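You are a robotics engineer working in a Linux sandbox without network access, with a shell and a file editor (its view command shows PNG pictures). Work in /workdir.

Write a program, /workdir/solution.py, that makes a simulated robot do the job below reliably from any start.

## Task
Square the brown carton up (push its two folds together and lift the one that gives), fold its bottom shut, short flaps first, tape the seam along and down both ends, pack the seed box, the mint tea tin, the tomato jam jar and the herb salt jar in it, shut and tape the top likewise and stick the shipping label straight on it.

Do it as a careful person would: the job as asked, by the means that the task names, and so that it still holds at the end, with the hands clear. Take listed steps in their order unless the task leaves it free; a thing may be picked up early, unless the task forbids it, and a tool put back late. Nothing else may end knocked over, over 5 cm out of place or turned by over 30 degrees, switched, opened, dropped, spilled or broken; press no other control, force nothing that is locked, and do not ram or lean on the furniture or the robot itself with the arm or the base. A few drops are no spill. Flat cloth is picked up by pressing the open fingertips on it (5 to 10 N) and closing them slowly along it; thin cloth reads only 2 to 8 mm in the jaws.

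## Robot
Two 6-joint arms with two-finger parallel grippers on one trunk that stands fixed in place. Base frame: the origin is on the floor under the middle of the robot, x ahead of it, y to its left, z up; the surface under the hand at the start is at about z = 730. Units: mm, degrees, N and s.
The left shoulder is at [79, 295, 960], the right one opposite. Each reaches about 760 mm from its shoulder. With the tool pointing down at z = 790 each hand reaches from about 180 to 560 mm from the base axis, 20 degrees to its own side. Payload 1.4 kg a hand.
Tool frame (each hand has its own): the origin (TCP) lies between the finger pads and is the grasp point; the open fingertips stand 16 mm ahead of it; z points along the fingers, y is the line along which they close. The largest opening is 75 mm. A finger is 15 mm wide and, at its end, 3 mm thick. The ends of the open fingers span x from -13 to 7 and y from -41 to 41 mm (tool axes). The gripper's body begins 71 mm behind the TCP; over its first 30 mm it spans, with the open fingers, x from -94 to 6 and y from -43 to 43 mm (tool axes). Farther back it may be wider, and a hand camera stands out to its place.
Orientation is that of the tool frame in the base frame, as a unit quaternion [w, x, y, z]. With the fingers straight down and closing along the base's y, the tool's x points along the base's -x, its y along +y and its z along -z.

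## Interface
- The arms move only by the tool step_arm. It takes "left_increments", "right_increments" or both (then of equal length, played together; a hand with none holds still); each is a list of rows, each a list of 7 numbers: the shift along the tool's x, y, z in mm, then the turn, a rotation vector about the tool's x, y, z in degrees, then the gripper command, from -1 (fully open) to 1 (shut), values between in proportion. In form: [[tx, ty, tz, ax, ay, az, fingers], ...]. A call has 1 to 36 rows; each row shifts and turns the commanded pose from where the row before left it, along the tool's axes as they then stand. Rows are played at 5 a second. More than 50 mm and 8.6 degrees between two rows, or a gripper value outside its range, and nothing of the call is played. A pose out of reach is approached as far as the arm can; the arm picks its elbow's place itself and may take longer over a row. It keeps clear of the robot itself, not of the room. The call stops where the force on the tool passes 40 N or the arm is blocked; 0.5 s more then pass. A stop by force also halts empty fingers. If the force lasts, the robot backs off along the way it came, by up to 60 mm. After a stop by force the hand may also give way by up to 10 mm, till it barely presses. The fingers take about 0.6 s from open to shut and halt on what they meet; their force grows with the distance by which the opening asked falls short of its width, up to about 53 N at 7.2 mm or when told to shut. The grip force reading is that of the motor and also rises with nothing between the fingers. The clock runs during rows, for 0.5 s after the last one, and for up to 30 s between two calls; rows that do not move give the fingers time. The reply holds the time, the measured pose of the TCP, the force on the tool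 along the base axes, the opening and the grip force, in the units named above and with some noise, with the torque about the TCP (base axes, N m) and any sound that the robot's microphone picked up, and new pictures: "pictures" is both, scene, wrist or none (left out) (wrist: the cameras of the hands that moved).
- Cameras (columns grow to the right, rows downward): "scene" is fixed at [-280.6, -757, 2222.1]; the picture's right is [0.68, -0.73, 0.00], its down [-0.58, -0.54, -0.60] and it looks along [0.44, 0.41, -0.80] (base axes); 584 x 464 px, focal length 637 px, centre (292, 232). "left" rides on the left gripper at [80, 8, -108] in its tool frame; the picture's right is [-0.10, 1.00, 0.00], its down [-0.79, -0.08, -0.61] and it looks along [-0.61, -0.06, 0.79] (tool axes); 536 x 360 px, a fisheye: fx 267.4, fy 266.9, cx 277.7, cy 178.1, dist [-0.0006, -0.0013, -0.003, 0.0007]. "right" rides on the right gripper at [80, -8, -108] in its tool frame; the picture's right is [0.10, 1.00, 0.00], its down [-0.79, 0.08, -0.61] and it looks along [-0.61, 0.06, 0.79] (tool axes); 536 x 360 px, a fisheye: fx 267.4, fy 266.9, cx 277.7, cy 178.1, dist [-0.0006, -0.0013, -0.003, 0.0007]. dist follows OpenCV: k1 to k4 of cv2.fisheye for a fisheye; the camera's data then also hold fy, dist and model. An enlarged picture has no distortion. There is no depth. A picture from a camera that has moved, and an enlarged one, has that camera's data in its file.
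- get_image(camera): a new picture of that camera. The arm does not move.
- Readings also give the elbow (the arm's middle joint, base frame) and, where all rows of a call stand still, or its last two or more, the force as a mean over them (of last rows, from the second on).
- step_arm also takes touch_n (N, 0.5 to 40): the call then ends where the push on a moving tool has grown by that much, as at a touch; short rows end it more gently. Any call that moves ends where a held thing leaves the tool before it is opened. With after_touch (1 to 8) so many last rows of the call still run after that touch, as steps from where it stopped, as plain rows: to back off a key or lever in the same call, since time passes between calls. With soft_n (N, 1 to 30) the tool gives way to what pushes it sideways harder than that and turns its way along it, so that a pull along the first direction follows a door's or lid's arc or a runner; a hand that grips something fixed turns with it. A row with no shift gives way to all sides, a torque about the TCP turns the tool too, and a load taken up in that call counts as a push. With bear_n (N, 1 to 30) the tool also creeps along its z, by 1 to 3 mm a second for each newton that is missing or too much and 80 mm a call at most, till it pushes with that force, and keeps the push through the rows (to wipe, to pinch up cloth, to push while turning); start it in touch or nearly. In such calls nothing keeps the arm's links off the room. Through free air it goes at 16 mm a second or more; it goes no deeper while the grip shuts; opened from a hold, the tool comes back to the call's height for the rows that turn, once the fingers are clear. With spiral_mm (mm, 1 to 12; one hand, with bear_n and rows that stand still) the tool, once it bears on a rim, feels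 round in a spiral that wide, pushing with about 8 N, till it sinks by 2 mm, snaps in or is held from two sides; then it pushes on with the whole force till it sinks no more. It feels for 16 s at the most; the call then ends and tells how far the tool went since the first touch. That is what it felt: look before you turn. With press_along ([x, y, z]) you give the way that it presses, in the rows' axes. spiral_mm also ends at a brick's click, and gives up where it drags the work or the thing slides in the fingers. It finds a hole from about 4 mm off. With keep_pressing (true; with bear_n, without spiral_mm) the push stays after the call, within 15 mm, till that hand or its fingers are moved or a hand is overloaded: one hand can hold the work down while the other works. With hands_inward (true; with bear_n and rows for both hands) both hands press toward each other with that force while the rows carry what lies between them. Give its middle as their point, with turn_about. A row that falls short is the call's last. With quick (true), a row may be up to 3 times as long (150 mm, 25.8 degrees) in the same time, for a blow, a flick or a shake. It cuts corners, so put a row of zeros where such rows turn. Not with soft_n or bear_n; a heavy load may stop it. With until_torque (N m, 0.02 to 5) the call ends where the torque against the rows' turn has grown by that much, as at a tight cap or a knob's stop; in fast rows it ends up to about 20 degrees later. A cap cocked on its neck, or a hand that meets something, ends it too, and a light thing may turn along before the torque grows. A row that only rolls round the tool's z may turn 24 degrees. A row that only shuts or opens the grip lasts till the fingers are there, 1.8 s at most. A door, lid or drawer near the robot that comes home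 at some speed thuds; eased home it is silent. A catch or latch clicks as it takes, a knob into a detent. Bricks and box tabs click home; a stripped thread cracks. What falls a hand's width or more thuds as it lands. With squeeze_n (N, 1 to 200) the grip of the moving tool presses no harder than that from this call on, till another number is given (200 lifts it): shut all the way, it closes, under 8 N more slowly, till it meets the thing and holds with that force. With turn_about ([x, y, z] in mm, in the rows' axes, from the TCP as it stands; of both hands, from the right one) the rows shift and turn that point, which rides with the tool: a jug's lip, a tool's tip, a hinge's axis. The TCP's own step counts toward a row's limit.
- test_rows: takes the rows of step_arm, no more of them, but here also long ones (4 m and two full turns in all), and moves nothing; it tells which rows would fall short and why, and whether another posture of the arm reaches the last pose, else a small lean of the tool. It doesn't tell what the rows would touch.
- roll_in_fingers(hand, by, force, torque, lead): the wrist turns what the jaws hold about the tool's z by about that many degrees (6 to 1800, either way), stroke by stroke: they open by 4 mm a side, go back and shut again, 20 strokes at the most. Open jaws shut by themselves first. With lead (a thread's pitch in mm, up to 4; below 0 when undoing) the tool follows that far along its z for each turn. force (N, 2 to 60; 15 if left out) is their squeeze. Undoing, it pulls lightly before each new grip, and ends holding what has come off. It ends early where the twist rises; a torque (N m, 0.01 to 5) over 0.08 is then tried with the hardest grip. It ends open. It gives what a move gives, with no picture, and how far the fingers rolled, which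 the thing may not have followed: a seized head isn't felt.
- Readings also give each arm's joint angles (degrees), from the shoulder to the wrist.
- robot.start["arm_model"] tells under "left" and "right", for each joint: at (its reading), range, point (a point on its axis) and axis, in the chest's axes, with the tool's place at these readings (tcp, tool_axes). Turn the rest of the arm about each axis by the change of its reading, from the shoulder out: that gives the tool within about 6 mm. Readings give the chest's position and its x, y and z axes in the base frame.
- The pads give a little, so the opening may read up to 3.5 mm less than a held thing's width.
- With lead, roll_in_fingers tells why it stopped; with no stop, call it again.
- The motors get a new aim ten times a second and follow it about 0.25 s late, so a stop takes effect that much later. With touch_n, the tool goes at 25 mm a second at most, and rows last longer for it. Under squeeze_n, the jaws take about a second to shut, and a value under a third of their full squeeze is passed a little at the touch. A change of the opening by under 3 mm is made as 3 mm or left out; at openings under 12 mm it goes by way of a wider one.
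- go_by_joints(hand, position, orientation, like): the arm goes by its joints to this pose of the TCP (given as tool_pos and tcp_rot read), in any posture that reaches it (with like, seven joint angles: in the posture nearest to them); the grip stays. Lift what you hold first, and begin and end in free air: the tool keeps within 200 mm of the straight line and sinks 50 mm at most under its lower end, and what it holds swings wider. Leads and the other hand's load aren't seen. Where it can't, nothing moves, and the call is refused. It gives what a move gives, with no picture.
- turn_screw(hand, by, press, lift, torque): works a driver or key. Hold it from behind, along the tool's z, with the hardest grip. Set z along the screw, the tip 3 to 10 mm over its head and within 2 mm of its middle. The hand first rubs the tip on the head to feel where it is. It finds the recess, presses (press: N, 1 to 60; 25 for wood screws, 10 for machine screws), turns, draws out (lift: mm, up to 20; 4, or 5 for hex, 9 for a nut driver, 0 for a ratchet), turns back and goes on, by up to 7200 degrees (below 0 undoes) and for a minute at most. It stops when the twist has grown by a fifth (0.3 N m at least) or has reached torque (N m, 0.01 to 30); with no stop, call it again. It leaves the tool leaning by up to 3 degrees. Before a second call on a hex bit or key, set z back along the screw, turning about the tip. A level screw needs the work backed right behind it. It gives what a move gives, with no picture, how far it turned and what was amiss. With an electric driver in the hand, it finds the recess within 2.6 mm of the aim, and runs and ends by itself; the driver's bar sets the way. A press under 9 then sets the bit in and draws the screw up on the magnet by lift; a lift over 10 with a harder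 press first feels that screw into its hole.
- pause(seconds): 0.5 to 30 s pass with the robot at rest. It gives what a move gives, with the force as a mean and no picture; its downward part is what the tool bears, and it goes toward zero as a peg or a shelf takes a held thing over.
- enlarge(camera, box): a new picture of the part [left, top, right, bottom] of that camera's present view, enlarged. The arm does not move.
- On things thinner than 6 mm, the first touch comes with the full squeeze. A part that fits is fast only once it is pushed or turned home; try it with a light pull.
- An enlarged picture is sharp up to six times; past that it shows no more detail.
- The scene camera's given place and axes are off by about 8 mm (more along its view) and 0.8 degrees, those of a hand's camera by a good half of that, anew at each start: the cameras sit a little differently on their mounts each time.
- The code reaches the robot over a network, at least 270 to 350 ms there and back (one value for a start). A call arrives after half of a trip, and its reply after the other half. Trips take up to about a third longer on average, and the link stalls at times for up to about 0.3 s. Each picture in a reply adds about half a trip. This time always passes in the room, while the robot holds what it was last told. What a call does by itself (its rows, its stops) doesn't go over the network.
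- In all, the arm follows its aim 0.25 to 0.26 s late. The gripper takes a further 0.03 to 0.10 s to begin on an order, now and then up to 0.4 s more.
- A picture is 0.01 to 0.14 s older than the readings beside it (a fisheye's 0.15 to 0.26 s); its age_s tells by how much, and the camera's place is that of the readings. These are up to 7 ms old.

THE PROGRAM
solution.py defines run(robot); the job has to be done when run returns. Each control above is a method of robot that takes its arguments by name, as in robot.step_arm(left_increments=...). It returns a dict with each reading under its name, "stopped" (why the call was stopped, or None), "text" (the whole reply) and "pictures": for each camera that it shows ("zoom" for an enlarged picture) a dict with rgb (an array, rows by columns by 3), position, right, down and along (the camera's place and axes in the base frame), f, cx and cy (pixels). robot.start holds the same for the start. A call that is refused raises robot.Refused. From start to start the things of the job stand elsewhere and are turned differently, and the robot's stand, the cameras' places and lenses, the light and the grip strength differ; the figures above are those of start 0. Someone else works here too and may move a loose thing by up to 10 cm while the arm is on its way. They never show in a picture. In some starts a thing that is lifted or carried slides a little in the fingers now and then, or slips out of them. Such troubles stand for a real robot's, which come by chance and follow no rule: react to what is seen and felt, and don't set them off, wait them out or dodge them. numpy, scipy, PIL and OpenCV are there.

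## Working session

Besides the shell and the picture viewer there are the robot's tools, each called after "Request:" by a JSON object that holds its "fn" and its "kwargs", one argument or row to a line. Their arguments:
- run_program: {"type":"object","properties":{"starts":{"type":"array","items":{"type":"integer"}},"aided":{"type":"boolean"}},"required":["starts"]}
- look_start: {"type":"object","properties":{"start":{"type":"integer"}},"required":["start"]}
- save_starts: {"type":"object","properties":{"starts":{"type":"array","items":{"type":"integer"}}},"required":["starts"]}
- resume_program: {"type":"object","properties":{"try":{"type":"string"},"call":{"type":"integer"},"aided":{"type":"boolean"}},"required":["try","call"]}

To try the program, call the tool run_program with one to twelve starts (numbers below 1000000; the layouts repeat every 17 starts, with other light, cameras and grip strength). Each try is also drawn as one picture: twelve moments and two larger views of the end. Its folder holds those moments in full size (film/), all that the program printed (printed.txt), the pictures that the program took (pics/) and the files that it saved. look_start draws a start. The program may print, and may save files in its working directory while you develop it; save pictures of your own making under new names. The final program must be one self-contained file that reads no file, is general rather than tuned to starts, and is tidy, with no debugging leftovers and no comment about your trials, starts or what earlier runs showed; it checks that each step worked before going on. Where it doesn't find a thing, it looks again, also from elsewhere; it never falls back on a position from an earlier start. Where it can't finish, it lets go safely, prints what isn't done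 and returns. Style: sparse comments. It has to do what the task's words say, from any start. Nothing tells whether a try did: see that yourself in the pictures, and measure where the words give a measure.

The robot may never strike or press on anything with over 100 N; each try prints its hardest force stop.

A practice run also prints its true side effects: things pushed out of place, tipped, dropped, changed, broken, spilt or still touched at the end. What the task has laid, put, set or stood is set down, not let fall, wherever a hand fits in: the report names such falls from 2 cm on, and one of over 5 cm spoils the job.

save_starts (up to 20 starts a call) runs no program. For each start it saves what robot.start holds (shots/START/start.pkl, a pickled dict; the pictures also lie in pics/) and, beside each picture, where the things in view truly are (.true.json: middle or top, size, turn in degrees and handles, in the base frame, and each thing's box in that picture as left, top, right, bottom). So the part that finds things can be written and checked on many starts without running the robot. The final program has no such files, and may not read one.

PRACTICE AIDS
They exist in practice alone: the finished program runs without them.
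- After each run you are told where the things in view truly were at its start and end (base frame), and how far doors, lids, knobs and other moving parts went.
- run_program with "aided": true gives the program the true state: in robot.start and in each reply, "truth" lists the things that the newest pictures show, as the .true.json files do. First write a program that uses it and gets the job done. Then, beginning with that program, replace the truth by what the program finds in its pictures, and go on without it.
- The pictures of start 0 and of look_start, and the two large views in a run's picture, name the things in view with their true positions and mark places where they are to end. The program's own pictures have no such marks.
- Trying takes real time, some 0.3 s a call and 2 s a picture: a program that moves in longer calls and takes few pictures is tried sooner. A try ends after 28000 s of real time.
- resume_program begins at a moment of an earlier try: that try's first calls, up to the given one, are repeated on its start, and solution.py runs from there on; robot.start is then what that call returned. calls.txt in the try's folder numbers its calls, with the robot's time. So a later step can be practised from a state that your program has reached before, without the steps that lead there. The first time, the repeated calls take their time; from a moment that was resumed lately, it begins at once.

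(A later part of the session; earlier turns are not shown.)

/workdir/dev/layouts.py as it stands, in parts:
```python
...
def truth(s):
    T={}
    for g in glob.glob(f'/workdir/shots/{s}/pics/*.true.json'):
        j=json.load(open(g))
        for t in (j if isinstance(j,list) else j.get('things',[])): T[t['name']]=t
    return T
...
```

```bash
cd /workdir; cat dev/t_tape056.py dev/t_flip057.py dev/t_label059.py; for r in 054; do echo "=== $r"; awk '/^def run/{p=1} p' runs/${r}_start4/solution.py; done
```

```text
FROM='045_start4'
def main(b):
    tip=vec(0,0,16); rol=apply(inv(GR),ROL); B=[150,60,420,330]; k=dict(left=tip,right=tip)
    G0=pose((444,-550,759),rot(Z,5)); T=G0@GR@pose((0,0,0),rot(Z,-22))
    def s(tag,cam='scene',zoom=B,**k):
        sh(b,tag,**(k or dict(right=rol)));extra(b);r=b.robot.enlarge(camera=cam,box=zoom) if zoom else b.robot.get_image(camera=cam)
        T={t['name']:t for t in r['truth']}; b.T={**getattr(b,'T',{}),**{n.replace('brown carton','c').replace(' flap','').replace(' ','_'):t for n,t in T.items()}}
        print(*[f"{n[13:14]}{vec(*t['centre']).astype(int)}{t.get('tilt','')}" for n,t in T.items() if n in('brown carton left wall','brown carton')])
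    def P(h,C,x,z,out=0,F=0):
        sg=SIDE[h]; R=rot(X,-sg*(45 if sg>0 else 32))@rot(Y,-25)@DOWN; c=vec(7,-3*sg,16)
        return want(h,tipat(apply(C,(x,sg*(118.5+out),z)),C[:3,:3]@R,c),C[:3,:3]@vec(0,-sg*F,0),c)
    def both(*A,mm=10,hold=0): b.move(mm=mm,deg=5,hold=hold,**{h:[P(h,*a) for a in A] for h in SIDE})
    b.move(left=shifted(b.cmd['left'],vec(0,10,70)),right=shifted(b.cmd['right'],vec(0,-40,10)),mm=10)
    b.grip['left']=b.grip['right']=1
    b.move(left=shifted(b.cmd['left'],vec(0,130,0)))
    C=pose((401,-167,0),rot(Z,7.5)); D=pose((400,-167,0),rot(Z,36))
    b.by_joints('right',P('right',C,0,960,70))
    both((C,0,880,40),mm=25);both((C,0,875,0),hold=1);both((C,0,875,0,10),hold=1)
    both((C,0,885,0,10),(blend(C,D,.5),0,885,0,10),(D,0,885,0,10),(D,0,875,0,10),(D,0,875,0),(D,0,885,30))
    b.grip['right']=-1; b.grip['left']=1-2*60/75
    b.move(right=want('right',pose((450,-400,960),DOWN)),left=shifted(b.cmd['left'],vec(-20,30,90)))
    s('turned',zoom=None);C=frame(b,914.5) if b.last['text'] else shifted(D,vec(0,0,914.5)); print(C[:3,3],b.T['c']['yaw']+90)
    c=vec(7,0,16); Q=lambda z,F=None: want('left',tipat(apply(C,(0,70,z)),C[:3,:3]@tool(-90,32),c),F,c)
    b.move(left=Q(70));b.move(left=Q(25),mm=8)
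    b.grip['left']=1-2*40/75
    b.move(left=[Q(10,(0,0,-10)),Q(0,(0,0,-21))],mm=6,hold=2);s('shut',left=tip);print(b.T['c_back_bottom']['now'],b.T['c_front_bottom']['now'])
    b.by_joints('right',want('right',shifted(T,vec(0,0,200))))
    b.move(right=[want('right',shifted(T,vec(0,0,40))),want('right',T)],mm=20,hold=2)
    b.play({'right':[b.cmd['right']]*9},grips={'right':[-.6,-.3,-.1,.1,.3,.6,1]});print(b.last['right_width'])
    G=T@inv(GR)
    b.move(right=[gun_cmd(shifted(G,vec(0,0,40))),gun_cmd(shifted(G,vec(20,20,200)))],mm=25)
    b.by_joints('right',gun_cmd(gun_at(C,-210,-10,110)))
    if b.last['right_width']<15: print('dropped'); return
    def go(*P,F=(0,0,0),mm=5,hold=2): b.move(right=[gun_cmd(gun_at(C,*p),C[:3,:3]@F) for p in P],mm=mm,deg=4,hold=hold)
    go((-150,-55,120),mm=15)
    go((-130.5,-55,120),hold=0);go((-130.5,-55,120),F=(0,6,0))
    go((-130.5,-5,115),F=(0,5,0),hold=0,mm=8)
    b.move(right=[gun_cmd(gun_at(C,-118.5-12*np.cos(a),12*np.sin(a),115-a*10),C[:3,:3]@vec(0,5*np.cos(a),-8*np.sin(a))) for a in np.radians([0,20,45,70,90])],mm=4,hold=2);sh(b,'e0',right=rol);extra(b)
    for y in (-100,-70,-30):
        go((y,12,85),F=(0,0,-9),mm=8,hold=2);print(y,apply(inv(C),apply(real('right',b.at('right')),rol)),vec(*b.last['right_mean force']),end='');extra(b);print()
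    b.move(left=Q(45),right=gun_cmd(gun_at(C,-30,12,85),(0,0,-9)),mm=12)
    b.grip['left']=1; c=vec(0,3,16)
    S=lambda z,F=None: want('left',tipat(apply(C,(64,70,z)),C[:3,:3]@tool(-140,52,-90),tip),F,tip)
    b.move(left=S(40));b.move(left=S(2),mm=10,hold=1)
    b.move(left=S(2,(0,0,-14)),right=gun_cmd(gun_at(C,-30,12,85),(0,0,-8)),mm=8,hold=1)
    go((40,12,70),F=(0,2,-8),mm=10,hold=0);go((100,12,38),F=(0,3,-5),mm=10);sh(b,'edge',right=rol);extra(b)
    z0=apply(real('right',b.at('right')),rol)[2]
    for y in range(108,150,6):
        go((y,12,38),F=(0,3,-5)); print(y,apply(inv(C),apply(real('right',b.at('right')),rol)),end='');extra(b);print()
        if apply(real('right',b.at('right')),rol)[2]<z0-5: break
    go((130,-8,38),F=(0,-4,-3))
    go((130,-58,38),F=(0,-5,-3));extra(b)
    go((130,-58,54),F=(0,-5,-3));s('54')
    go((165,-50,54),(165,40,80),mm=15,hold=0);extra(b)
    b.move(right=gun_cmd(gun_at(C,-210,40,110)),left=[S(30),S(60)])
    b.grip['left']=-1;b.move(left=want('left',pose(apply(C,(0,290,10)),C[:3,:3]@tool(-90,35))),hold=2); s('far','left',None)
    b.by_joints('right',gun_cmd(shifted(G,vec(20,20,200))))
    b.move(right=[gun_cmd(shifted(G,vec(0,0,30))),gun_cmd(shifted(G,vec(0,0,-1)))],mm=20,hold=2)
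    b.jaws('right',60,hold=4)
    b.move(right=want('right',shifted(T,vec(0,0,160))));s('gun',zoom=None)
    C=frame(b,0) if b.last['text'] else D; b.grip['left']=b.grip['right']=1; D=pose((400,-160,0),rot(Z,3)); M=blend(C,D,.5)
    b.by_joints('right',P('right',C,0,960,50)); b.by_joints('left',P('left',C,0,900,50))
    both((C,0,880,30),mm=25);both((C,0,875,0),hold=1);both((C,0,875,0,10),hold=1)
    both((C,0,885,0,10),(M,0,885,0,10),(D,0,885,0,10),(D,0,875,0,10),(D,0,875,0),(D,0,875,20));s('back',**k)
    D=frame(b,0) if b.last['text'] else D
    both((D,-50,849,20),(D,-50,849,0),hold=1);both((D,-50,849,0,11),hold=2)
    both((D,-40,880,0,11),hold=1);s('up',**k)
    both((D,-15,915,0,11),(D,-5,925,0,11),hold=1);s('up',**k)
    both((D,-5,863,0,11),hold=2);s('dn',**k)
    both((D,-5,863,0),(D,-5,863,20),(D,-27,813,20))
    both((D,-27,813,0),hold=1);both((D,-27,813,0,11),hold=2)
    both((D,-15,845,0,11),(D,0,868,0,11),hold=1);s('up',**k)
    both((D,0,824,0,11),hold=2);s('dn',**k)
    both((D,0,824,0),(D,0,825,25),(D,0,900,60));box(b)
FROM='056_start4'
def main(b):
    tip=vec(0,0,16); rol=apply(inv(GR),ROL); B=[150,60,420,330]; k=dict(left=tip,right=tip)
    G0=pose((444,-550,759),rot(Z,5)); T=G0@GR@pose((0,0,0),rot(Z,-22))
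    def s(tag,cam='scene',zoom=B,**k):
        sh(b,tag,**(k or dict(right=rol)));extra(b);r=b.robot.enlarge(camera=cam,box=zoom) if zoom else b.robot.get_image(camera=cam)
        T={t['name']:t for t in r['truth']}; b.T={**getattr(b,'T',{}),**{n.replace('brown carton','c').replace(' flap','').replace(' ','_'):t for n,t in T.items()}}
        print(*[f"{n[13:14]}{vec(*t['centre']).astype(int)}{t.get('tilt','')}" for n,t in T.items() if n in('brown carton left wall','brown carton')])
    def P(h,C,x,z,out=0,F=0):
        sg=SIDE[h]; R=rot(Y,0 if sg>0 else -np.interp(np.degrees(np.arctan2(C[1,0],C[0,0])),[0,40],[8,32]))@rot(X,-sg*(45 if sg>0 else 32))@rot(Y,-25)@DOWN; c=vec(7,-3*sg,16)
        return want(h,tipat(apply(C,(x,sg*(118.5+out),z)),C[:3,:3]@R,c),C[:3,:3]@vec(0,-sg*F,0),c)
    def both(*A,mm=10,hold=0): b.move(mm=mm,deg=5,hold=hold,**{h:[P(h,*a) for a in A] for h in SIDE})
    s('go',zoom=None);D=pose((408,-167,0),rot(Z,40))
    C=D; b.grip['left']=b.grip['right']=1; D=pose((400,-160,0),rot(Z,3)); M=blend(C,D,.5)
    b.by_joints('right',P('right',C,0,960,50)); b.by_joints('left',P('left',C,0,900,50))
    both((C,0,880,30),mm=25);both((C,0,875,0),hold=1);both((C,0,875,0,10),hold=1)
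    both((C,0,885,0,10),(M,0,885,0,10),(D,0,885,0,10),(D,0,875,0,10),(D,0,875,0),(D,0,875,20));s('back',**k)
    D=frame(b,0) if b.last['text'] else D
    both((D,-50,849,20),(D,-50,849,0),hold=1);both((D,-50,849,0,11),hold=2)
    both((D,-40,880,0,11),hold=1);s('up',**k)
    both((D,-15,915,0,11),(D,-5,925,0,11),hold=1);s('up',**k)
    both((D,-5,863,0,11),hold=2);s('dn',**k)
    both((D,-5,863,0),(D,-5,863,20),(D,-27,813,20))
    both((D,-27,813,0),hold=1);both((D,-27,813,0,11),hold=2)
    both((D,-15,845,0,11),(D,0,868,0,11),hold=1);s('up',**k)
    both((D,0,824,0,11),hold=2);s('dn',**k)
    both((D,0,824,0),(D,0,825,25),(D,0,900,60));box(b)
FROM='056_start4'
def main(b):
    tip=vec(0,0,16)
    def s(tag,cam='scene',zoom=None):
        sh(b,tag,left=tip);extra(b);r=b.robot.enlarge(camera=cam,box=zoom) if zoom else b.robot.get_image(camera=cam)
        print(b.last['left_width'],*[(apply(inv(P),t['centre']),t['yaw'],t['tilt']) for t in r['truth'] if t['name']=='shipping label'])
    Lb=pose((545,128,805)); C=pose((408.5,-167.5,914.5),rot(Z,40)); P=C@pose((-40,0,0),rot(Z,-90))
    H=pose((-57+3,0,2),tool(0,63,90))
    def A(F,back=0,d=(0,0,0)): return want('left',F@pose(d)@H@pose((0,0,-back)))
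    b.grip['left']=1-2*30/75
    b.move(left=shifted(b.cmd['left'],vec(0,0,60)))
    b.by_joints('left',A(Lb,0,(-40,0,110)))
    b.move(left=A(Lb,0,(-35,0,5)),hold=2);s('pre','left')
    b.move(left=A(Lb,0),mm=8,hold=2);s('in','left')
    b.jaws('left',0,hold=4)
    b.move(left=A(Lb,0,(0,0,40)),mm=5)
    b.move(left=A(Lb,0,(0,0,100)),mm=8,hold=3);s('100','left')
    b.move(left=[A(Lb,0,(-20,0,215)),A(P,0,(18,0,100))],hold=3);s('over','scene',[200,130,380,280])
    for x,z in ((18,55),(9,35),(3,15),(0,2)): b.move(left=A(P,0,(x,0,z)),mm=5,hold=2);s(z,'scene',[200,130,380,280])
    b.grip['left']=1-2*10/75
    b.move(left=A(P,0,(0,0,7)),hold=3);s('open','scene',[200,130,380,280])
    b.move(left=A(P,0,(-25,0,8)),mm=4,hold=1);s('out','scene',[200,130,380,280])
    b.move(left=A(P,0,(-45,0,40)),mm=8,hold=1);s('out','left')
    b.grip['left']=1-2*40/75
    W=lambda x,z,F=None: want('left',tipat(apply(P,(x,0,z)),P[:3,:3]@tool(0,50),vec(7,0,16)),F,vec(7,0,16))
    b.move(left=W(45,30));b.move(left=[W(45,0),W(45,0,(0,0,-9))],mm=6,hold=1);s('w0','left')
    b.move(left=[W(-48,0,(0,0,-9))],mm=8,hold=1);s('w1','left')
    b.move(left=W(-60,80),hold=2);s('end','left');s('end','scene',[200,130,380,280])
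=== 054
def run(robot):
    g=Log(robot); b=g.b=Bot(g)
    if robot.start['clock']>0:
        e=min((l for l in pickle.load(open(f'/workdir/runs/{FROM}/log.pkl','rb'))[1] if 'clock' in l[2]),key=lambda l:abs(l[2]['clock']-robot.start['clock']))
        b.cmd={h:e[1][h] for h in SIDE}; b.grip=e[1].get('grip',b.grip); print('resumed',e[2]['clock'],robot.start['clock'])
    try: main(b)
    finally: pickle.dump((robot.start,g.L),open('log.pkl','wb'))
CAL={'right':([-0.18,1.44,-1.44,1.17,0.18,1.07],[8.88,6.78,-7.73],[0.15,-0.74,2.37],[7,4.3,-6.1]),'left':([0.7,0.72,-0.06,-1.73,1.27,0.66],[4.19,0.9,-3.98],[-0.52,-0.35,-1.87],[4.3,2.5,0.4])}
KP=vec(250,400,250,20,15,9)
def handerr(h): return pose(CAL[h][1],from_rotvec(CAL[h][2]))@pose(-vec(*CAL[h][3]))
def real(h,T): return chain(h,solve_arm(h,T)[0]+CAL[h][0])[0]@handerr(h)
def want(h,T,F=None,at=None):
    q=solve_arm(h,T@inv(handerr(h)))[0]-CAL[h][0]
    if F is not None:
        F=vec(*F); M=np.zeros(3) if at is None else np.cross(T[:3,:3]@at,F)/1000
        q=q+np.degrees(jacobian(h,q).T@np.r_[F,M]/KP)
    return chain(h,q)[0]
def tipat(p,R,tip): return pose(vec(*p)-R@tip,R)
def st(b,tag='',**tips):
    print(tag,b.last['clock'],*[f"{h[0]} {apply(real(h,b.at(h)),t)} F{vec(*b.last.get(h+'_mean force',b.last[h+'_force']))} w{b.last[h+'_width']}" for h,t in tips.items()])
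def cframe(b):
    c=b.T['c']; return pose((*c['centre'][:2],730),rot(Z,c['yaw']+90))
def look(b,tag='',cam='scene'):
    r=b.robot.get_image(camera=cam); T={t['name'].replace('brown carton','c').replace(' flap','').replace(' ','_'):t for t in r['truth']}; b.T={**getattr(b,'T',{}),**T}
    s=''
    for n in ('c_left_wall','c_right_wall'):
        if n in T:
            t=T[n]; b.w=t['now']; s+=f" {n[2]}w={t['now']:.0f} {vec(*t['centre']).astype(int)} ax{np.round(t['axis'],2).tolist()}"; break
    for n,t in sorted(T.items()):
        if 'now' in t and 'wall' not in n and abs(t['now'])>1.5: s+=f" {n[2]}{n.split('_')[2][0]}={t['now']:.0f}"
    print(tag,s); return r
def sh(b,tag,**tips): print(tag,*[f"{h[0]}{apply(real(h,b.at(h)),t).round().astype(int)}F{vec(*b.last.get(h+'_mean force',b.last[h+'_force'])).round().astype(int)}" for h,t in tips.items()],end='')
def tr(b,tag='',cam='scene',box=None):
    r=b.robot.get_image(camera=cam) if box is None else b.robot.enlarge(camera=cam,box=box)
    for t in r['truth']:
        if 'gun' in t['name'] or t['name']=='brown carton': print(' ',t['name'][:3],vec(*t['centre']).astype(int),int(t['yaw']),t['tilt'],end='')
        elif 'tape' in t['name']: print(t,end='')
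    print()
    return r
def extra(b):
    for l in b.last['text'].split('\n'):
        if not l.startswith(('left','right','chest','clock')): print(' TXT',l[:150],end='')

def box(b,tag='',cam='scene',zoom=None):
    r=b.robot.get_image(camera=cam) if zoom is None else b.robot.enlarge(camera=cam,box=zoom)
    T={t['name'].replace('brown carton','c').replace(' flap','').replace(' ','_'):t for t in r['truth']}; b.T={**getattr(b,'T',{}),**T}
    s=''
    for n,sg in (('c_back_wall',0),('c_right_wall',0),('c_left_wall',0)):
        if n in T: t=T[n]; s+=f" {n[2]}w={t['now']:.0f} {vec(*t['centre']).astype(int)} ax{np.round(t['axis'],2).tolist()}"; break
    if 'c' in T: s+=f" c{vec(*T['c']['centre']).astype(int)}y{T['c']['yaw']:.0f}"
    for n,t in sorted(T.items()):
        if 'now' in t and 'wall' not in n and abs(t['now'])>1.5: s+=f" {n[2]}{n.split('_')[2][0]}={t['now']:.0f}"
    print(tag,s); return r
def frame(b,z):
    c=b.T['c']; R=rot(Z,c['yaw']+90)
    m=(vec(*c['centre'])+b.T['c_back_wall']['centre'])/2
    return pose((m[0],m[1],z),R)
def tool(az,t,roll=0):
    z=rot(Z,az)@vec(np.sin(np.radians(t)),0,-np.cos(np.radians(t)))
    return aim(z,rot(Z,az)@vec(-np.cos(np.radians(t)),0,-np.sin(np.radians(t))))@rot(Z,roll)
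def short_pose(C,h,a,r=62,up=0):
    s=SIDE[h]; A=np.radians(a); t=np.interp(a,[0,60,90,135,160],[44,44,42,36,30]); r=np.interp(a,[90,135],[r,r-12])
    n=vec(0,s*np.cos(A),np.sin(A))
    R=rot(n,4 if s>0 else np.interp(a,[0,60],[12,4]))@rot(X,-s*t)@aim(-Z,s*Y)
    tip=min((vec(-8,0,16),vec(7,0,16)),key=lambda v:(R@v)@n)
    p=vec(0,s*115,up-3.5)+r*vec(0,-s*np.sin(A),np.cos(A))+3.5*n
    return want(h,tipat(apply(C,p),C[:3,:3]@R,tip))
ROL=vec(141.5,-49,0); GR=pose((-48,-17,-2),rot(Z,180)@DOWN); RG=np.array([[0,0,-1.],[0,-1,0],[-1,0,0]]).T
def gun_at(C,y,z,phi,x=0): return C@pose((x,y,z),rot(X,phi-90)@RG)@pose(-ROL)
def want2(h,T,loads):
    q=solve_arm(h,T@inv(handerr(h)))[0]-CAL[h][0]; W=np.zeros(6)
    for F,at in loads: W+=np.r_[F,np.cross(T[:3,:3]@at,F)/1000]
    return chain(h,q+np.degrees(jacobian(h,q).T@W/KP))[0]
def gun_cmd(G,F=(0,0,0)): return want2('right',G@GR,[(vec(*F),apply(inv(GR),ROL)),(vec(0,0,4.5),apply(inv(GR),vec(10,0,0)))])
def hand_pts(w):
    P=[(x,s*y,z) for s in(1,-1) for x,y,z in((7,w/2+8,-10),(-29,w/2+8,-10),(7,w/2+23,-50),(-50,w/2+16,-35),(-95,w/2+23,-57),(6,43,-65),(-94,43,-65),(-94,43,-88),(98,19,-109),(98,19,-131))]
    return np.array(P+[(-44+32*np.cos(a),32*np.sin(a),-190) for a in np.arange(8)*np.pi/4],float)
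def seg(a,b,r,n=None):
    n=n or int(np.linalg.norm(np.subtract(b,a))/25)+2
    return np.c_[np.linspace(a,b,n),np.full(n,r)]
HAND=np.vstack([seg((0,0,10),(-5,0,-20),9),seg((-15,0,-40),(-75,0,-62),26),seg((-10,22,-76),(-75,22,-76),22),seg((-10,-22,-76),(-75,-22,-76),22),seg((-44,0,-95),(-44,0,-166),32),seg((-20,0,-135),(87,0,-120),8),[[87,0,-120,17]]])
GUN=np.vstack([seg((-145,-17,0),(-20,-17,0),18),[[35,9,0,58]],seg((70,-35,0),(135,-42,0),30)])
def balls(T,B): return np.c_[apply(T,B[:,:3]),B[:,3]]
def arm_balls(h,T):
    q,m=solve_arm(h,T); J=chain(h,q)[1]; P=[p for p,a in J]
    d=P[3]-P[2]; u=rot(J[2][1],13.76)@unit(d)
    return np.vstack([seg(P[1],P[2],40),seg(P[2],P[3]-u*215,45),seg(P[3]-u*215,P[3],38),seg(P[3],P[4],40),seg(P[4]-J[4][1]*30,P[4]+J[4][1]*30,34),balls(T,HAND)]),m
def clear(A,B): return (np.linalg.norm(A[:,None,:3]-B[None,:,:3],axis=2)-A[:,None,3]-B[None,:,3]).min()
FROM='045_start4'
def main(b):
    tip=vec(0,0,16); rol=apply(inv(GR),ROL); B=[150,60,420,330]; k=dict(left=tip,right=tip)
    G0=pose((444,-550,759),rot(Z,5)); T=G0@GR@pose((0,0,0),rot(Z,-22))
    def s(tag,cam='scene',zoom=B,**k):
        sh(b,tag,**(k or dict(right=rol)));extra(b);r=b.robot.enlarge(camera=cam,box=zoom) if zoom else b.robot.get_image(camera=cam)
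        T={t['name']:t for t in r['truth']}; b.T={**getattr(b,'T',{}),**{n.replace('brown carton','c').replace(' flap','').replace(' ','_'):t for n,t in T.items()}}
        print(*[f"{n[13:14]}{vec(*t['centre']).astype(int)}{t.get('tilt','')}" for n,t in T.items() if n in('brown carton left wall','brown carton')])
    def P(h,C,x,z,out=0,F=0):
        sg=SIDE[h]; R=rot(X,-sg*(45 if sg>0 else 32))@rot(Y,-25)@DOWN; c=vec(7,-3*sg,16)
        return want(h,tipat(apply(C,(x,sg*(118.5+out),z)),C[:3,:3]@R,c),C[:3,:3]@vec(0,-sg*F,0),c)
    def both(*A,mm=10,hold=0): b.move(mm=mm,deg=5,hold=hold,**{h:[P(h,*a) for a in A] for h in SIDE})
    b.move(left=shifted(b.cmd['left'],vec(0,10,70)),right=shifted(b.cmd['right'],vec(0,-40,10)),mm=10)
    b.grip['left']=b.grip['right']=1
    b.move(left=shifted(b.cmd['left'],vec(0,130,0)))
    C=pose((401,-167,0),rot(Z,7.5)); D=pose((400,-167,0),rot(Z,36))
    b.by_joints('right',P('right',C,0,960,70))
    both((C,0,880,40),mm=25);both((C,0,875,0),hold=1);both((C,0,875,0,10),hold=1)
    both((C,0,885,0,10),(blend(C,D,.5),0,885,0,10),(D,0,885,0,10),(D,0,875,0,10),(D,0,875,0),(D,0,885,30))
    b.grip['right']=-1; b.grip['left']=1-2*60/75
    b.move(right=want('right',pose((450,-400,960),DOWN)),left=shifted(b.cmd['left'],vec(-20,30,90)))
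    s('turned',zoom=None);C=frame(b,914.5) if b.last['text'] else shifted(D,vec(0,0,914.5)); print(C[:3,3],b.T['c']['yaw']+90)
    c=vec(7,0,16); Q=lambda z,F=None: want('left',tipat(apply(C,(0,70,z)),C[:3,:3]@tool(-90,32),c),F,c)
    b.move(left=Q(70));b.move(left=Q(25),mm=8)
    b.grip['left']=1-2*40/75
    b.move(left=[Q(10,(0,0,-10)),Q(0,(0,0,-21))],mm=6,hold=2);s('shut',left=tip);print(b.T['c_back_bottom']['now'],b.T['c_front_bottom']['now'])
    b.by_joints('right',want('right',shifted(T,vec(0,0,200))))
    b.move(right=[want('right',shifted(T,vec(0,0,40))),want('right',T)],mm=20,hold=2)
    b.play({'right':[b.cmd['right']]*9},grips={'right':[-.6,-.3,-.1,.1,.3,.6,1]});print(b.last['right_width'])
    G=T@inv(GR)
    b.move(right=[gun_cmd(shifted(G,vec(0,0,40))),gun_cmd(shifted(G,vec(20,20,200)))],mm=25)
    b.by_joints('right',gun_cmd(gun_at(C,-210,-10,110)))
    if b.last['right_width']<15: print('dropped'); return
    def go(*P,F=(0,0,0),mm=5,hold=2): b.move(right=[gun_cmd(gun_at(C,*p),C[:3,:3]@F) for p in P],mm=mm,deg=4,hold=hold)
    go((-150,-55,120),mm=15)
    go((-130.5,-55,120),hold=0);go((-130.5,-55,120),F=(0,6,0))
    go((-130.5,-5,115),F=(0,5,0),hold=0,mm=8)
    b.move(right=[gun_cmd(gun_at(C,-118.5-12*np.cos(a),12*np.sin(a),115-a*10),C[:3,:3]@vec(0,5*np.cos(a),-5*np.sin(a))) for a in np.radians([0,20,45,70,90])],mm=4)
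    go((-80,12,95),(-30,12,90),F=(0,0,-5),mm=10,hold=0);s('mid')
    b.move(left=Q(45),right=gun_cmd(gun_at(C,-30,12,90),(0,0,-9)),mm=12)
    b.grip['left']=1; c=vec(0,3,16)
    S=lambda z,F=None: want('left',tipat(apply(C,(64,70,z)),C[:3,:3]@tool(-140,52,-90),tip),F,tip)
    b.move(left=S(40));b.move(left=S(2),mm=10,hold=1)
    b.move(left=S(2,(0,0,-14)),right=gun_cmd(gun_at(C,-30,12,90),(0,0,-5)),mm=8,hold=1);s('pin',left=tip,right=rol)
    go((40,12,70),(100,12,38),F=(0,3,-5),mm=10);s('edge')
    z0=apply(real('right',b.at('right')),rol)[2]
    for y in range(108,150,6):
        go((y,12,38),F=(0,3,-5)); print(y,apply(inv(C),apply(real('right',b.at('right')),rol)),end='');extra(b);print()
        if apply(real('right',b.at('right')),rol)[2]<z0-5: break
    go((130,-8,38),F=(0,-4,-3));s('wall')
    go((130,-58,38),F=(0,-5,-3));s('down')
    go((130,-58,54),F=(0,-5,-3));s('54')
    go((134,-58,68),F=(0,-3,-3));s('68')
    go((165,-50,64),(165,40,80),mm=15,hold=0);s('away')
    b.move(right=gun_cmd(gun_at(C,-210,40,110)),left=[S(30),S(60)])
    b.grip['left']=-1;b.move(left=want('left',pose(apply(C,(0,290,10)),C[:3,:3]@tool(-90,35))),hold=2); s('far','left',None)
    b.by_joints('right',gun_cmd(shifted(G,vec(20,20,200))))
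    b.move(right=[gun_cmd(shifted(G,vec(0,0,30))),gun_cmd(shifted(G,vec(0,0,-1)))],mm=20,hold=2)
    b.jaws('right',60,hold=4)
    b.move(right=want('right',shifted(T,vec(0,0,160))));s('gun',zoom=None)
    C=frame(b,0) if b.last['text'] else D; b.grip['left']=b.grip['right']=1; D=pose((400,-150,0),rot(Z,5)); M=blend(C,D,.5)
    b.by_joints('right',P('right',C,-50,900,60)); b.by_joints('left',P('left',C,-50,900,60))
    both((C,-50,849,20),(C,-50,849,0),hold=1);both((C,-50,849,0,11),hold=2);s('sq',**k)
    both((C,-35,885,0,11),(M,-15,915,0,11),(D,-5,930,0,11),hold=1);s('up',**k)
    both((D,-5,863,0,11),hold=2);s('dn',**k)
    both((D,-5,863,0),(D,-5,863,20),(D,-27,813,20));s('rel',**k)
    both((D,-27,813,0),hold=1);both((D,-27,813,0,11),hold=2)
    both((D,-15,845,0,11),(D,0,868,0,11),hold=1);s('up',**k)
    both((D,0,824,0,11),hold=2);s('dn',**k)
    both((D,0,824,0),(D,0,825,25),(D,0,900,60));box(b)
```

View /workdir/start0/pics/000_scene.png

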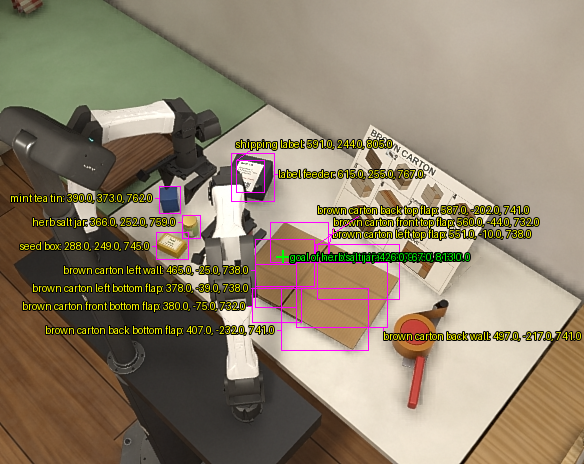

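```bash
cd /workdir; cat dev/layouts.py; cat /tmp/dry2.py /tmp/f1.py /tmp/p4.py; python3 - <<'E'
import sys; sys.path.insert(0,'dev')
from layouts import truth
for s in range(17):
    T=truth(s)
    print(s,' '.join(f"{n.split()[0][:5]}({t['centre'][0]:.0f},{t['centre'][1]:.0f},{t.get('yaw',0):.0f})" for n,t in T.items() if 'centre' in t and ('carton' not in n or n=='brown carton') and 'feeder' not in n))
E
```

```text
import json,glob,pickle,numpy as np
def truth(s):
    T={}
    for g in glob.glob(f'/workdir/shots/{s}/pics/*.true.json'):
        j=json.load(open(g))
        for t in (j if isinstance(j,list) else j.get('things',[])): T[t['name']]=t
    return T
if __name__=='__main__':
    import cv2
    names=set()
    S=0.36; W,H=430,330
    out=np.full((H*5,W*4,3),255,np.uint8)
    for s in range(17):
        T=truth(s); names|={n for n in T if 'carton' not in n}
        im=np.full((H,W,3),255,np.uint8)
        P=lambda p:(int(W/2-30-p[1]*S),int(H-5-(p[0]-60)*S))
        for n,t in T.items():
            if 'size' not in t or 'inside' in n: continue
            c=np.array(t['centre'][:2]); a=np.radians(t.get('yaw',0)); u=np.array([np.cos(a),np.sin(a)]); v=np.array([-u[1],u[0]]); sx,sy=t['size'][:2]
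            if n=='brown carton': c=c+u*80; sx,sy=390,261
            elif 'carton' in n: continue
            col={'seed':(0,200,220),'mint':(255,0,0),'toma':(0,0,255),'herb':(0,160,0),'brow':(40,80,140),'red ':(0,120,255)}.get(n[:4],(0,0,0))
            cv2.polylines(im,[np.array([P(c+u*i*sx/2+v*j*sy/2) for i,j in((1,1),(1,-1),(-1,-1),(-1,1))])],True,col,1)
        for p in((60,300),(60,-300),(400,-167)): cv2.circle(im,P(p),3,(200,0,200),-1)
        cv2.line(im,P((130,440)),P((130,-440)),(128,128,128),1)
        cv2.putText(im,str(s),(5,20),0,.7,(0,0,0),2); cv2.rectangle(im,(0,0),(W-1,H-1),(180,180,180))
        out[s//4*H:s//4*H+H,s%4*W:s%4*W+W]=im
    cv2.imwrite('/workdir/dev/v/a.png',out); print(names)
    for s in range(17):
        T=truth(s); print(s,[(n,T[n]['centre'],T[n].get('size'),T[n].get('yaw'),T[n].get('tilt')) for n in T if not any(k in n for k in('carton','seed','mint','tomato','herb','gun','label'))])
exec(open('/workdir/solution.py').read())
import os; os.chdir('/tmp')
class Fake:
    Refused=Exception
    def __init__(s,n):
        s.start=pickle.load(open(f'/workdir/shots/{n}/start.pkl','rb')); m=Motion(s); s.T={h:a.read for h,a in m.arms.items()}; s.m=m; s.rows=0
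        s.mount={h:inv(s.T[h])@View(s.start['pictures'][h]).T for h in SIDE}
    def step_arm(s,**k):
        r=dict(s.start)
        for h in SIDE:
            for row in k.get(h+'_increments',[]):
                assert np.linalg.norm(row[:3])<=50 and np.linalg.norm(row[3:6])<=8.6
                s.T[h]=s.T[h]@pose(row[:3],spin(row[3:6])); s.rows+=1
                assert s.m.arms[h].solve(s.T[h])[1]>-0.5,(h,s.m.arms[h].solve(s.T[h]))
            v=np.radians(rotvec(s.T[h][:3,:3])); a=np.linalg.norm(v); r[h+'_tcp_rot']=[np.cos(a/2),*unit(v)*np.sin(a/2)]; r[h+'_tool_pos']=s.T[h][:3,3]
        return r
    def get_image(s,camera):
        p=dict(s.start['pictures'][camera]); T=s.T[camera]@s.mount[camera]; p.update(position=T[:3,3],right=T[:3,0],along=T[:3,2]); return {'pictures':{camera:p}}
for n in map(int,sys.argv[1:]):
    f=Fake(n); run(f); print(n,'rows',f.rows)
exec(open('/workdir/dev/off.py').read())
A={h:Arm(h) for h in SIDE}
def ease(r,C):
    best=(-99,None,None)
    for o in r.options:
        m=[]
        for a in r.aims(C,o):
            q,mg=A[r.hand].joints_for(a); m.append((min(mg,clearance(A[r.hand].balls(q,r.opening),BODY)/2),int(np.minimum(q-Q_LOW,Q_HIGH-q).argmin())+1))
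        k=int(np.argmin([x[0] for x in m])); best=max(best,(m[k][0],k,m[k][1]),key=lambda b:b[0])
    return best
def show(name,R,z,yaws,xs=(340,400,460),ys=(-40,-100,-160,-220)):
    print(name)
    for yaw in yaws:
        for x in xs:
            print(' yaw',yaw,'x',x,end=': ')
            for y in ys:
                e=[ease(r,frame(x,y,yaw,z)) for r in R]; k=int(np.argmin([a[0] for a in e])); print('%4.0f r%d.%d q%d'%(e[k][0],k,*e[k][1:]),end=' |')
            print()
if __name__=='__main__':
  show('flaps up',FLAPS,911,(-10,0,10));show('flaps low',FLAPS,834.5,(-10,0,10))
  show('tape up',TAPING,911,(30,40));show('tape low',TAPING,834.5,(30,40))
  show('stand',[TAKING_UP],730,(0,-10,10));show('stand2',[PUTTING_DOWN],730,(0,))
exec(open('/workdir/dev/off.py').read())
for s in map(int,sys.argv[1:]):
    j,V,T,g,G=cal(s); t=time.time()
    j.look=lambda *a,**k:(print('LOOK'),[])[1]; j.park=lambda *a,**k:0
    r=R_(); r.start=j.robot.start; j0=Looking(r); sc=j0.view('scene',r.start['pictures']['scene'])
    e=j.take_stock(g,V,sc); print(s,'edge',j.edge,'scene',e.values,'%.2f'%e.quality,e.points,'t %.0f'%(time.time()-t))
    for n,k in j.known.items():
        tn={'gun':'red tape gun','label':'shipping label','carton':'brown carton'}.get(n,n); t=T[tn]
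        d=k.place-planar(G@frame(*t['centre'][:2],t['yaw']+90*(n!='gun'))); d[2]=wrap(d[2],{SEED:180,TIN:90,JAM:1e-3,SALT:1e-3}.get(n,360))
        print('  ',n[:5],d,'%.2f'%k.score,end='')
    print()
0 brown(470,-60,-80) seed(288,249,-76) mint(390,373,-130) tomat(469,135,-78) herb(366,252,-85) shipp(591,244,-64)
1 brown(439,-191,-70) seed(426,6,131) mint(296,235,-89) tomat(303,24,-46) herb(394,164,-74) shipp(597,36,-114) woode(430,496,-90)
2 brown(514,-158,-96) seed(716,-10,98) mint(402,155,0) tomat(510,41,177) herb(521,170,111) shipp(698,141,-116) woode(530,546,-90)
3 brown(360,-37,-90) seed(362,190,49) mint(224,257,-140) tomat(217,124,69) herb(380,317,9) shipp(495,228,-90)
4 brown(410,-137,-90) seed(415,60,-82) mint(280,249,134) tomat(281,71,-89) herb(371,170,123) shipp(545,128,-90)
5 seed(560,273,175) mint(405,245,32) tomat(416,142,-158) herb(670,65,-66) shipp(645,178,-90)
6 brown(468,-92,-74) seed(647,27,126) mint(450,219,-144) tomat(411,108,-159) herb(570,338,-17) shipp(651,180,-92)
7 brown(407,-204,-77) seed(447,42,57) mint(447,166,-138) tomat(321,18,130) herb(357,138,-34) shipp(596,52,-82) woode(430,496,-90)
8 seed(498,88,154) mint(384,212,-20) tomat(361,18,155) herb(469,184,-72) shipp(595,128,-90)
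9 brown(453,-174,-88) seed(477,38,156) mint(445,260,140) tomat(415,132,26) herb(563,115,98) shipp(659,65,-98)
10 brown(360,-237,-90) seed(383,-24,-135) mint(226,143,56) tomat(228,-81,12) herb(342,90,73) shipp(495,28,-90) woode(380,446,-90)
11 brown(510,-87,-90) seed(680,35,98) mint(482,286,114) tomat(384,95,-162) herb(561,230,112) shipp(645,178,-90) woode(530,596,-90)
12 brown(460,-37,-90) seed(465,325,-44) mint(558,115,-152) tomat(316,176,70) herb(370,278,-84) shipp(595,228,-90)
13 brown(255,-105,-61) seed(259,257,-159) mint(321,99,-31) tomat(213,96,-127) herb(389,279,81) shipp(452,114,-80)
14 brown(336,-209,-87) seed(361,-15,95) mint(433,245,111) tomat(306,180,-75) herb(379,111,-87) shipp(526,102,-70)
15 brown(397,-143,-57) seed(391,76,82) mint(397,258,37) tomat(311,126,-21) herb(379,349,39) shipp(582,162,-95)
16 brown(335,-155,-100) seed(397,40,-79) mint(289,199,-176) tomat(238,22,-75) herb(362,141,8) shipp(506,190,-104)
```

```bash
cd /workdir; python3 dev/layouts.py > /dev/null; echo ok
```

```text
ok
```

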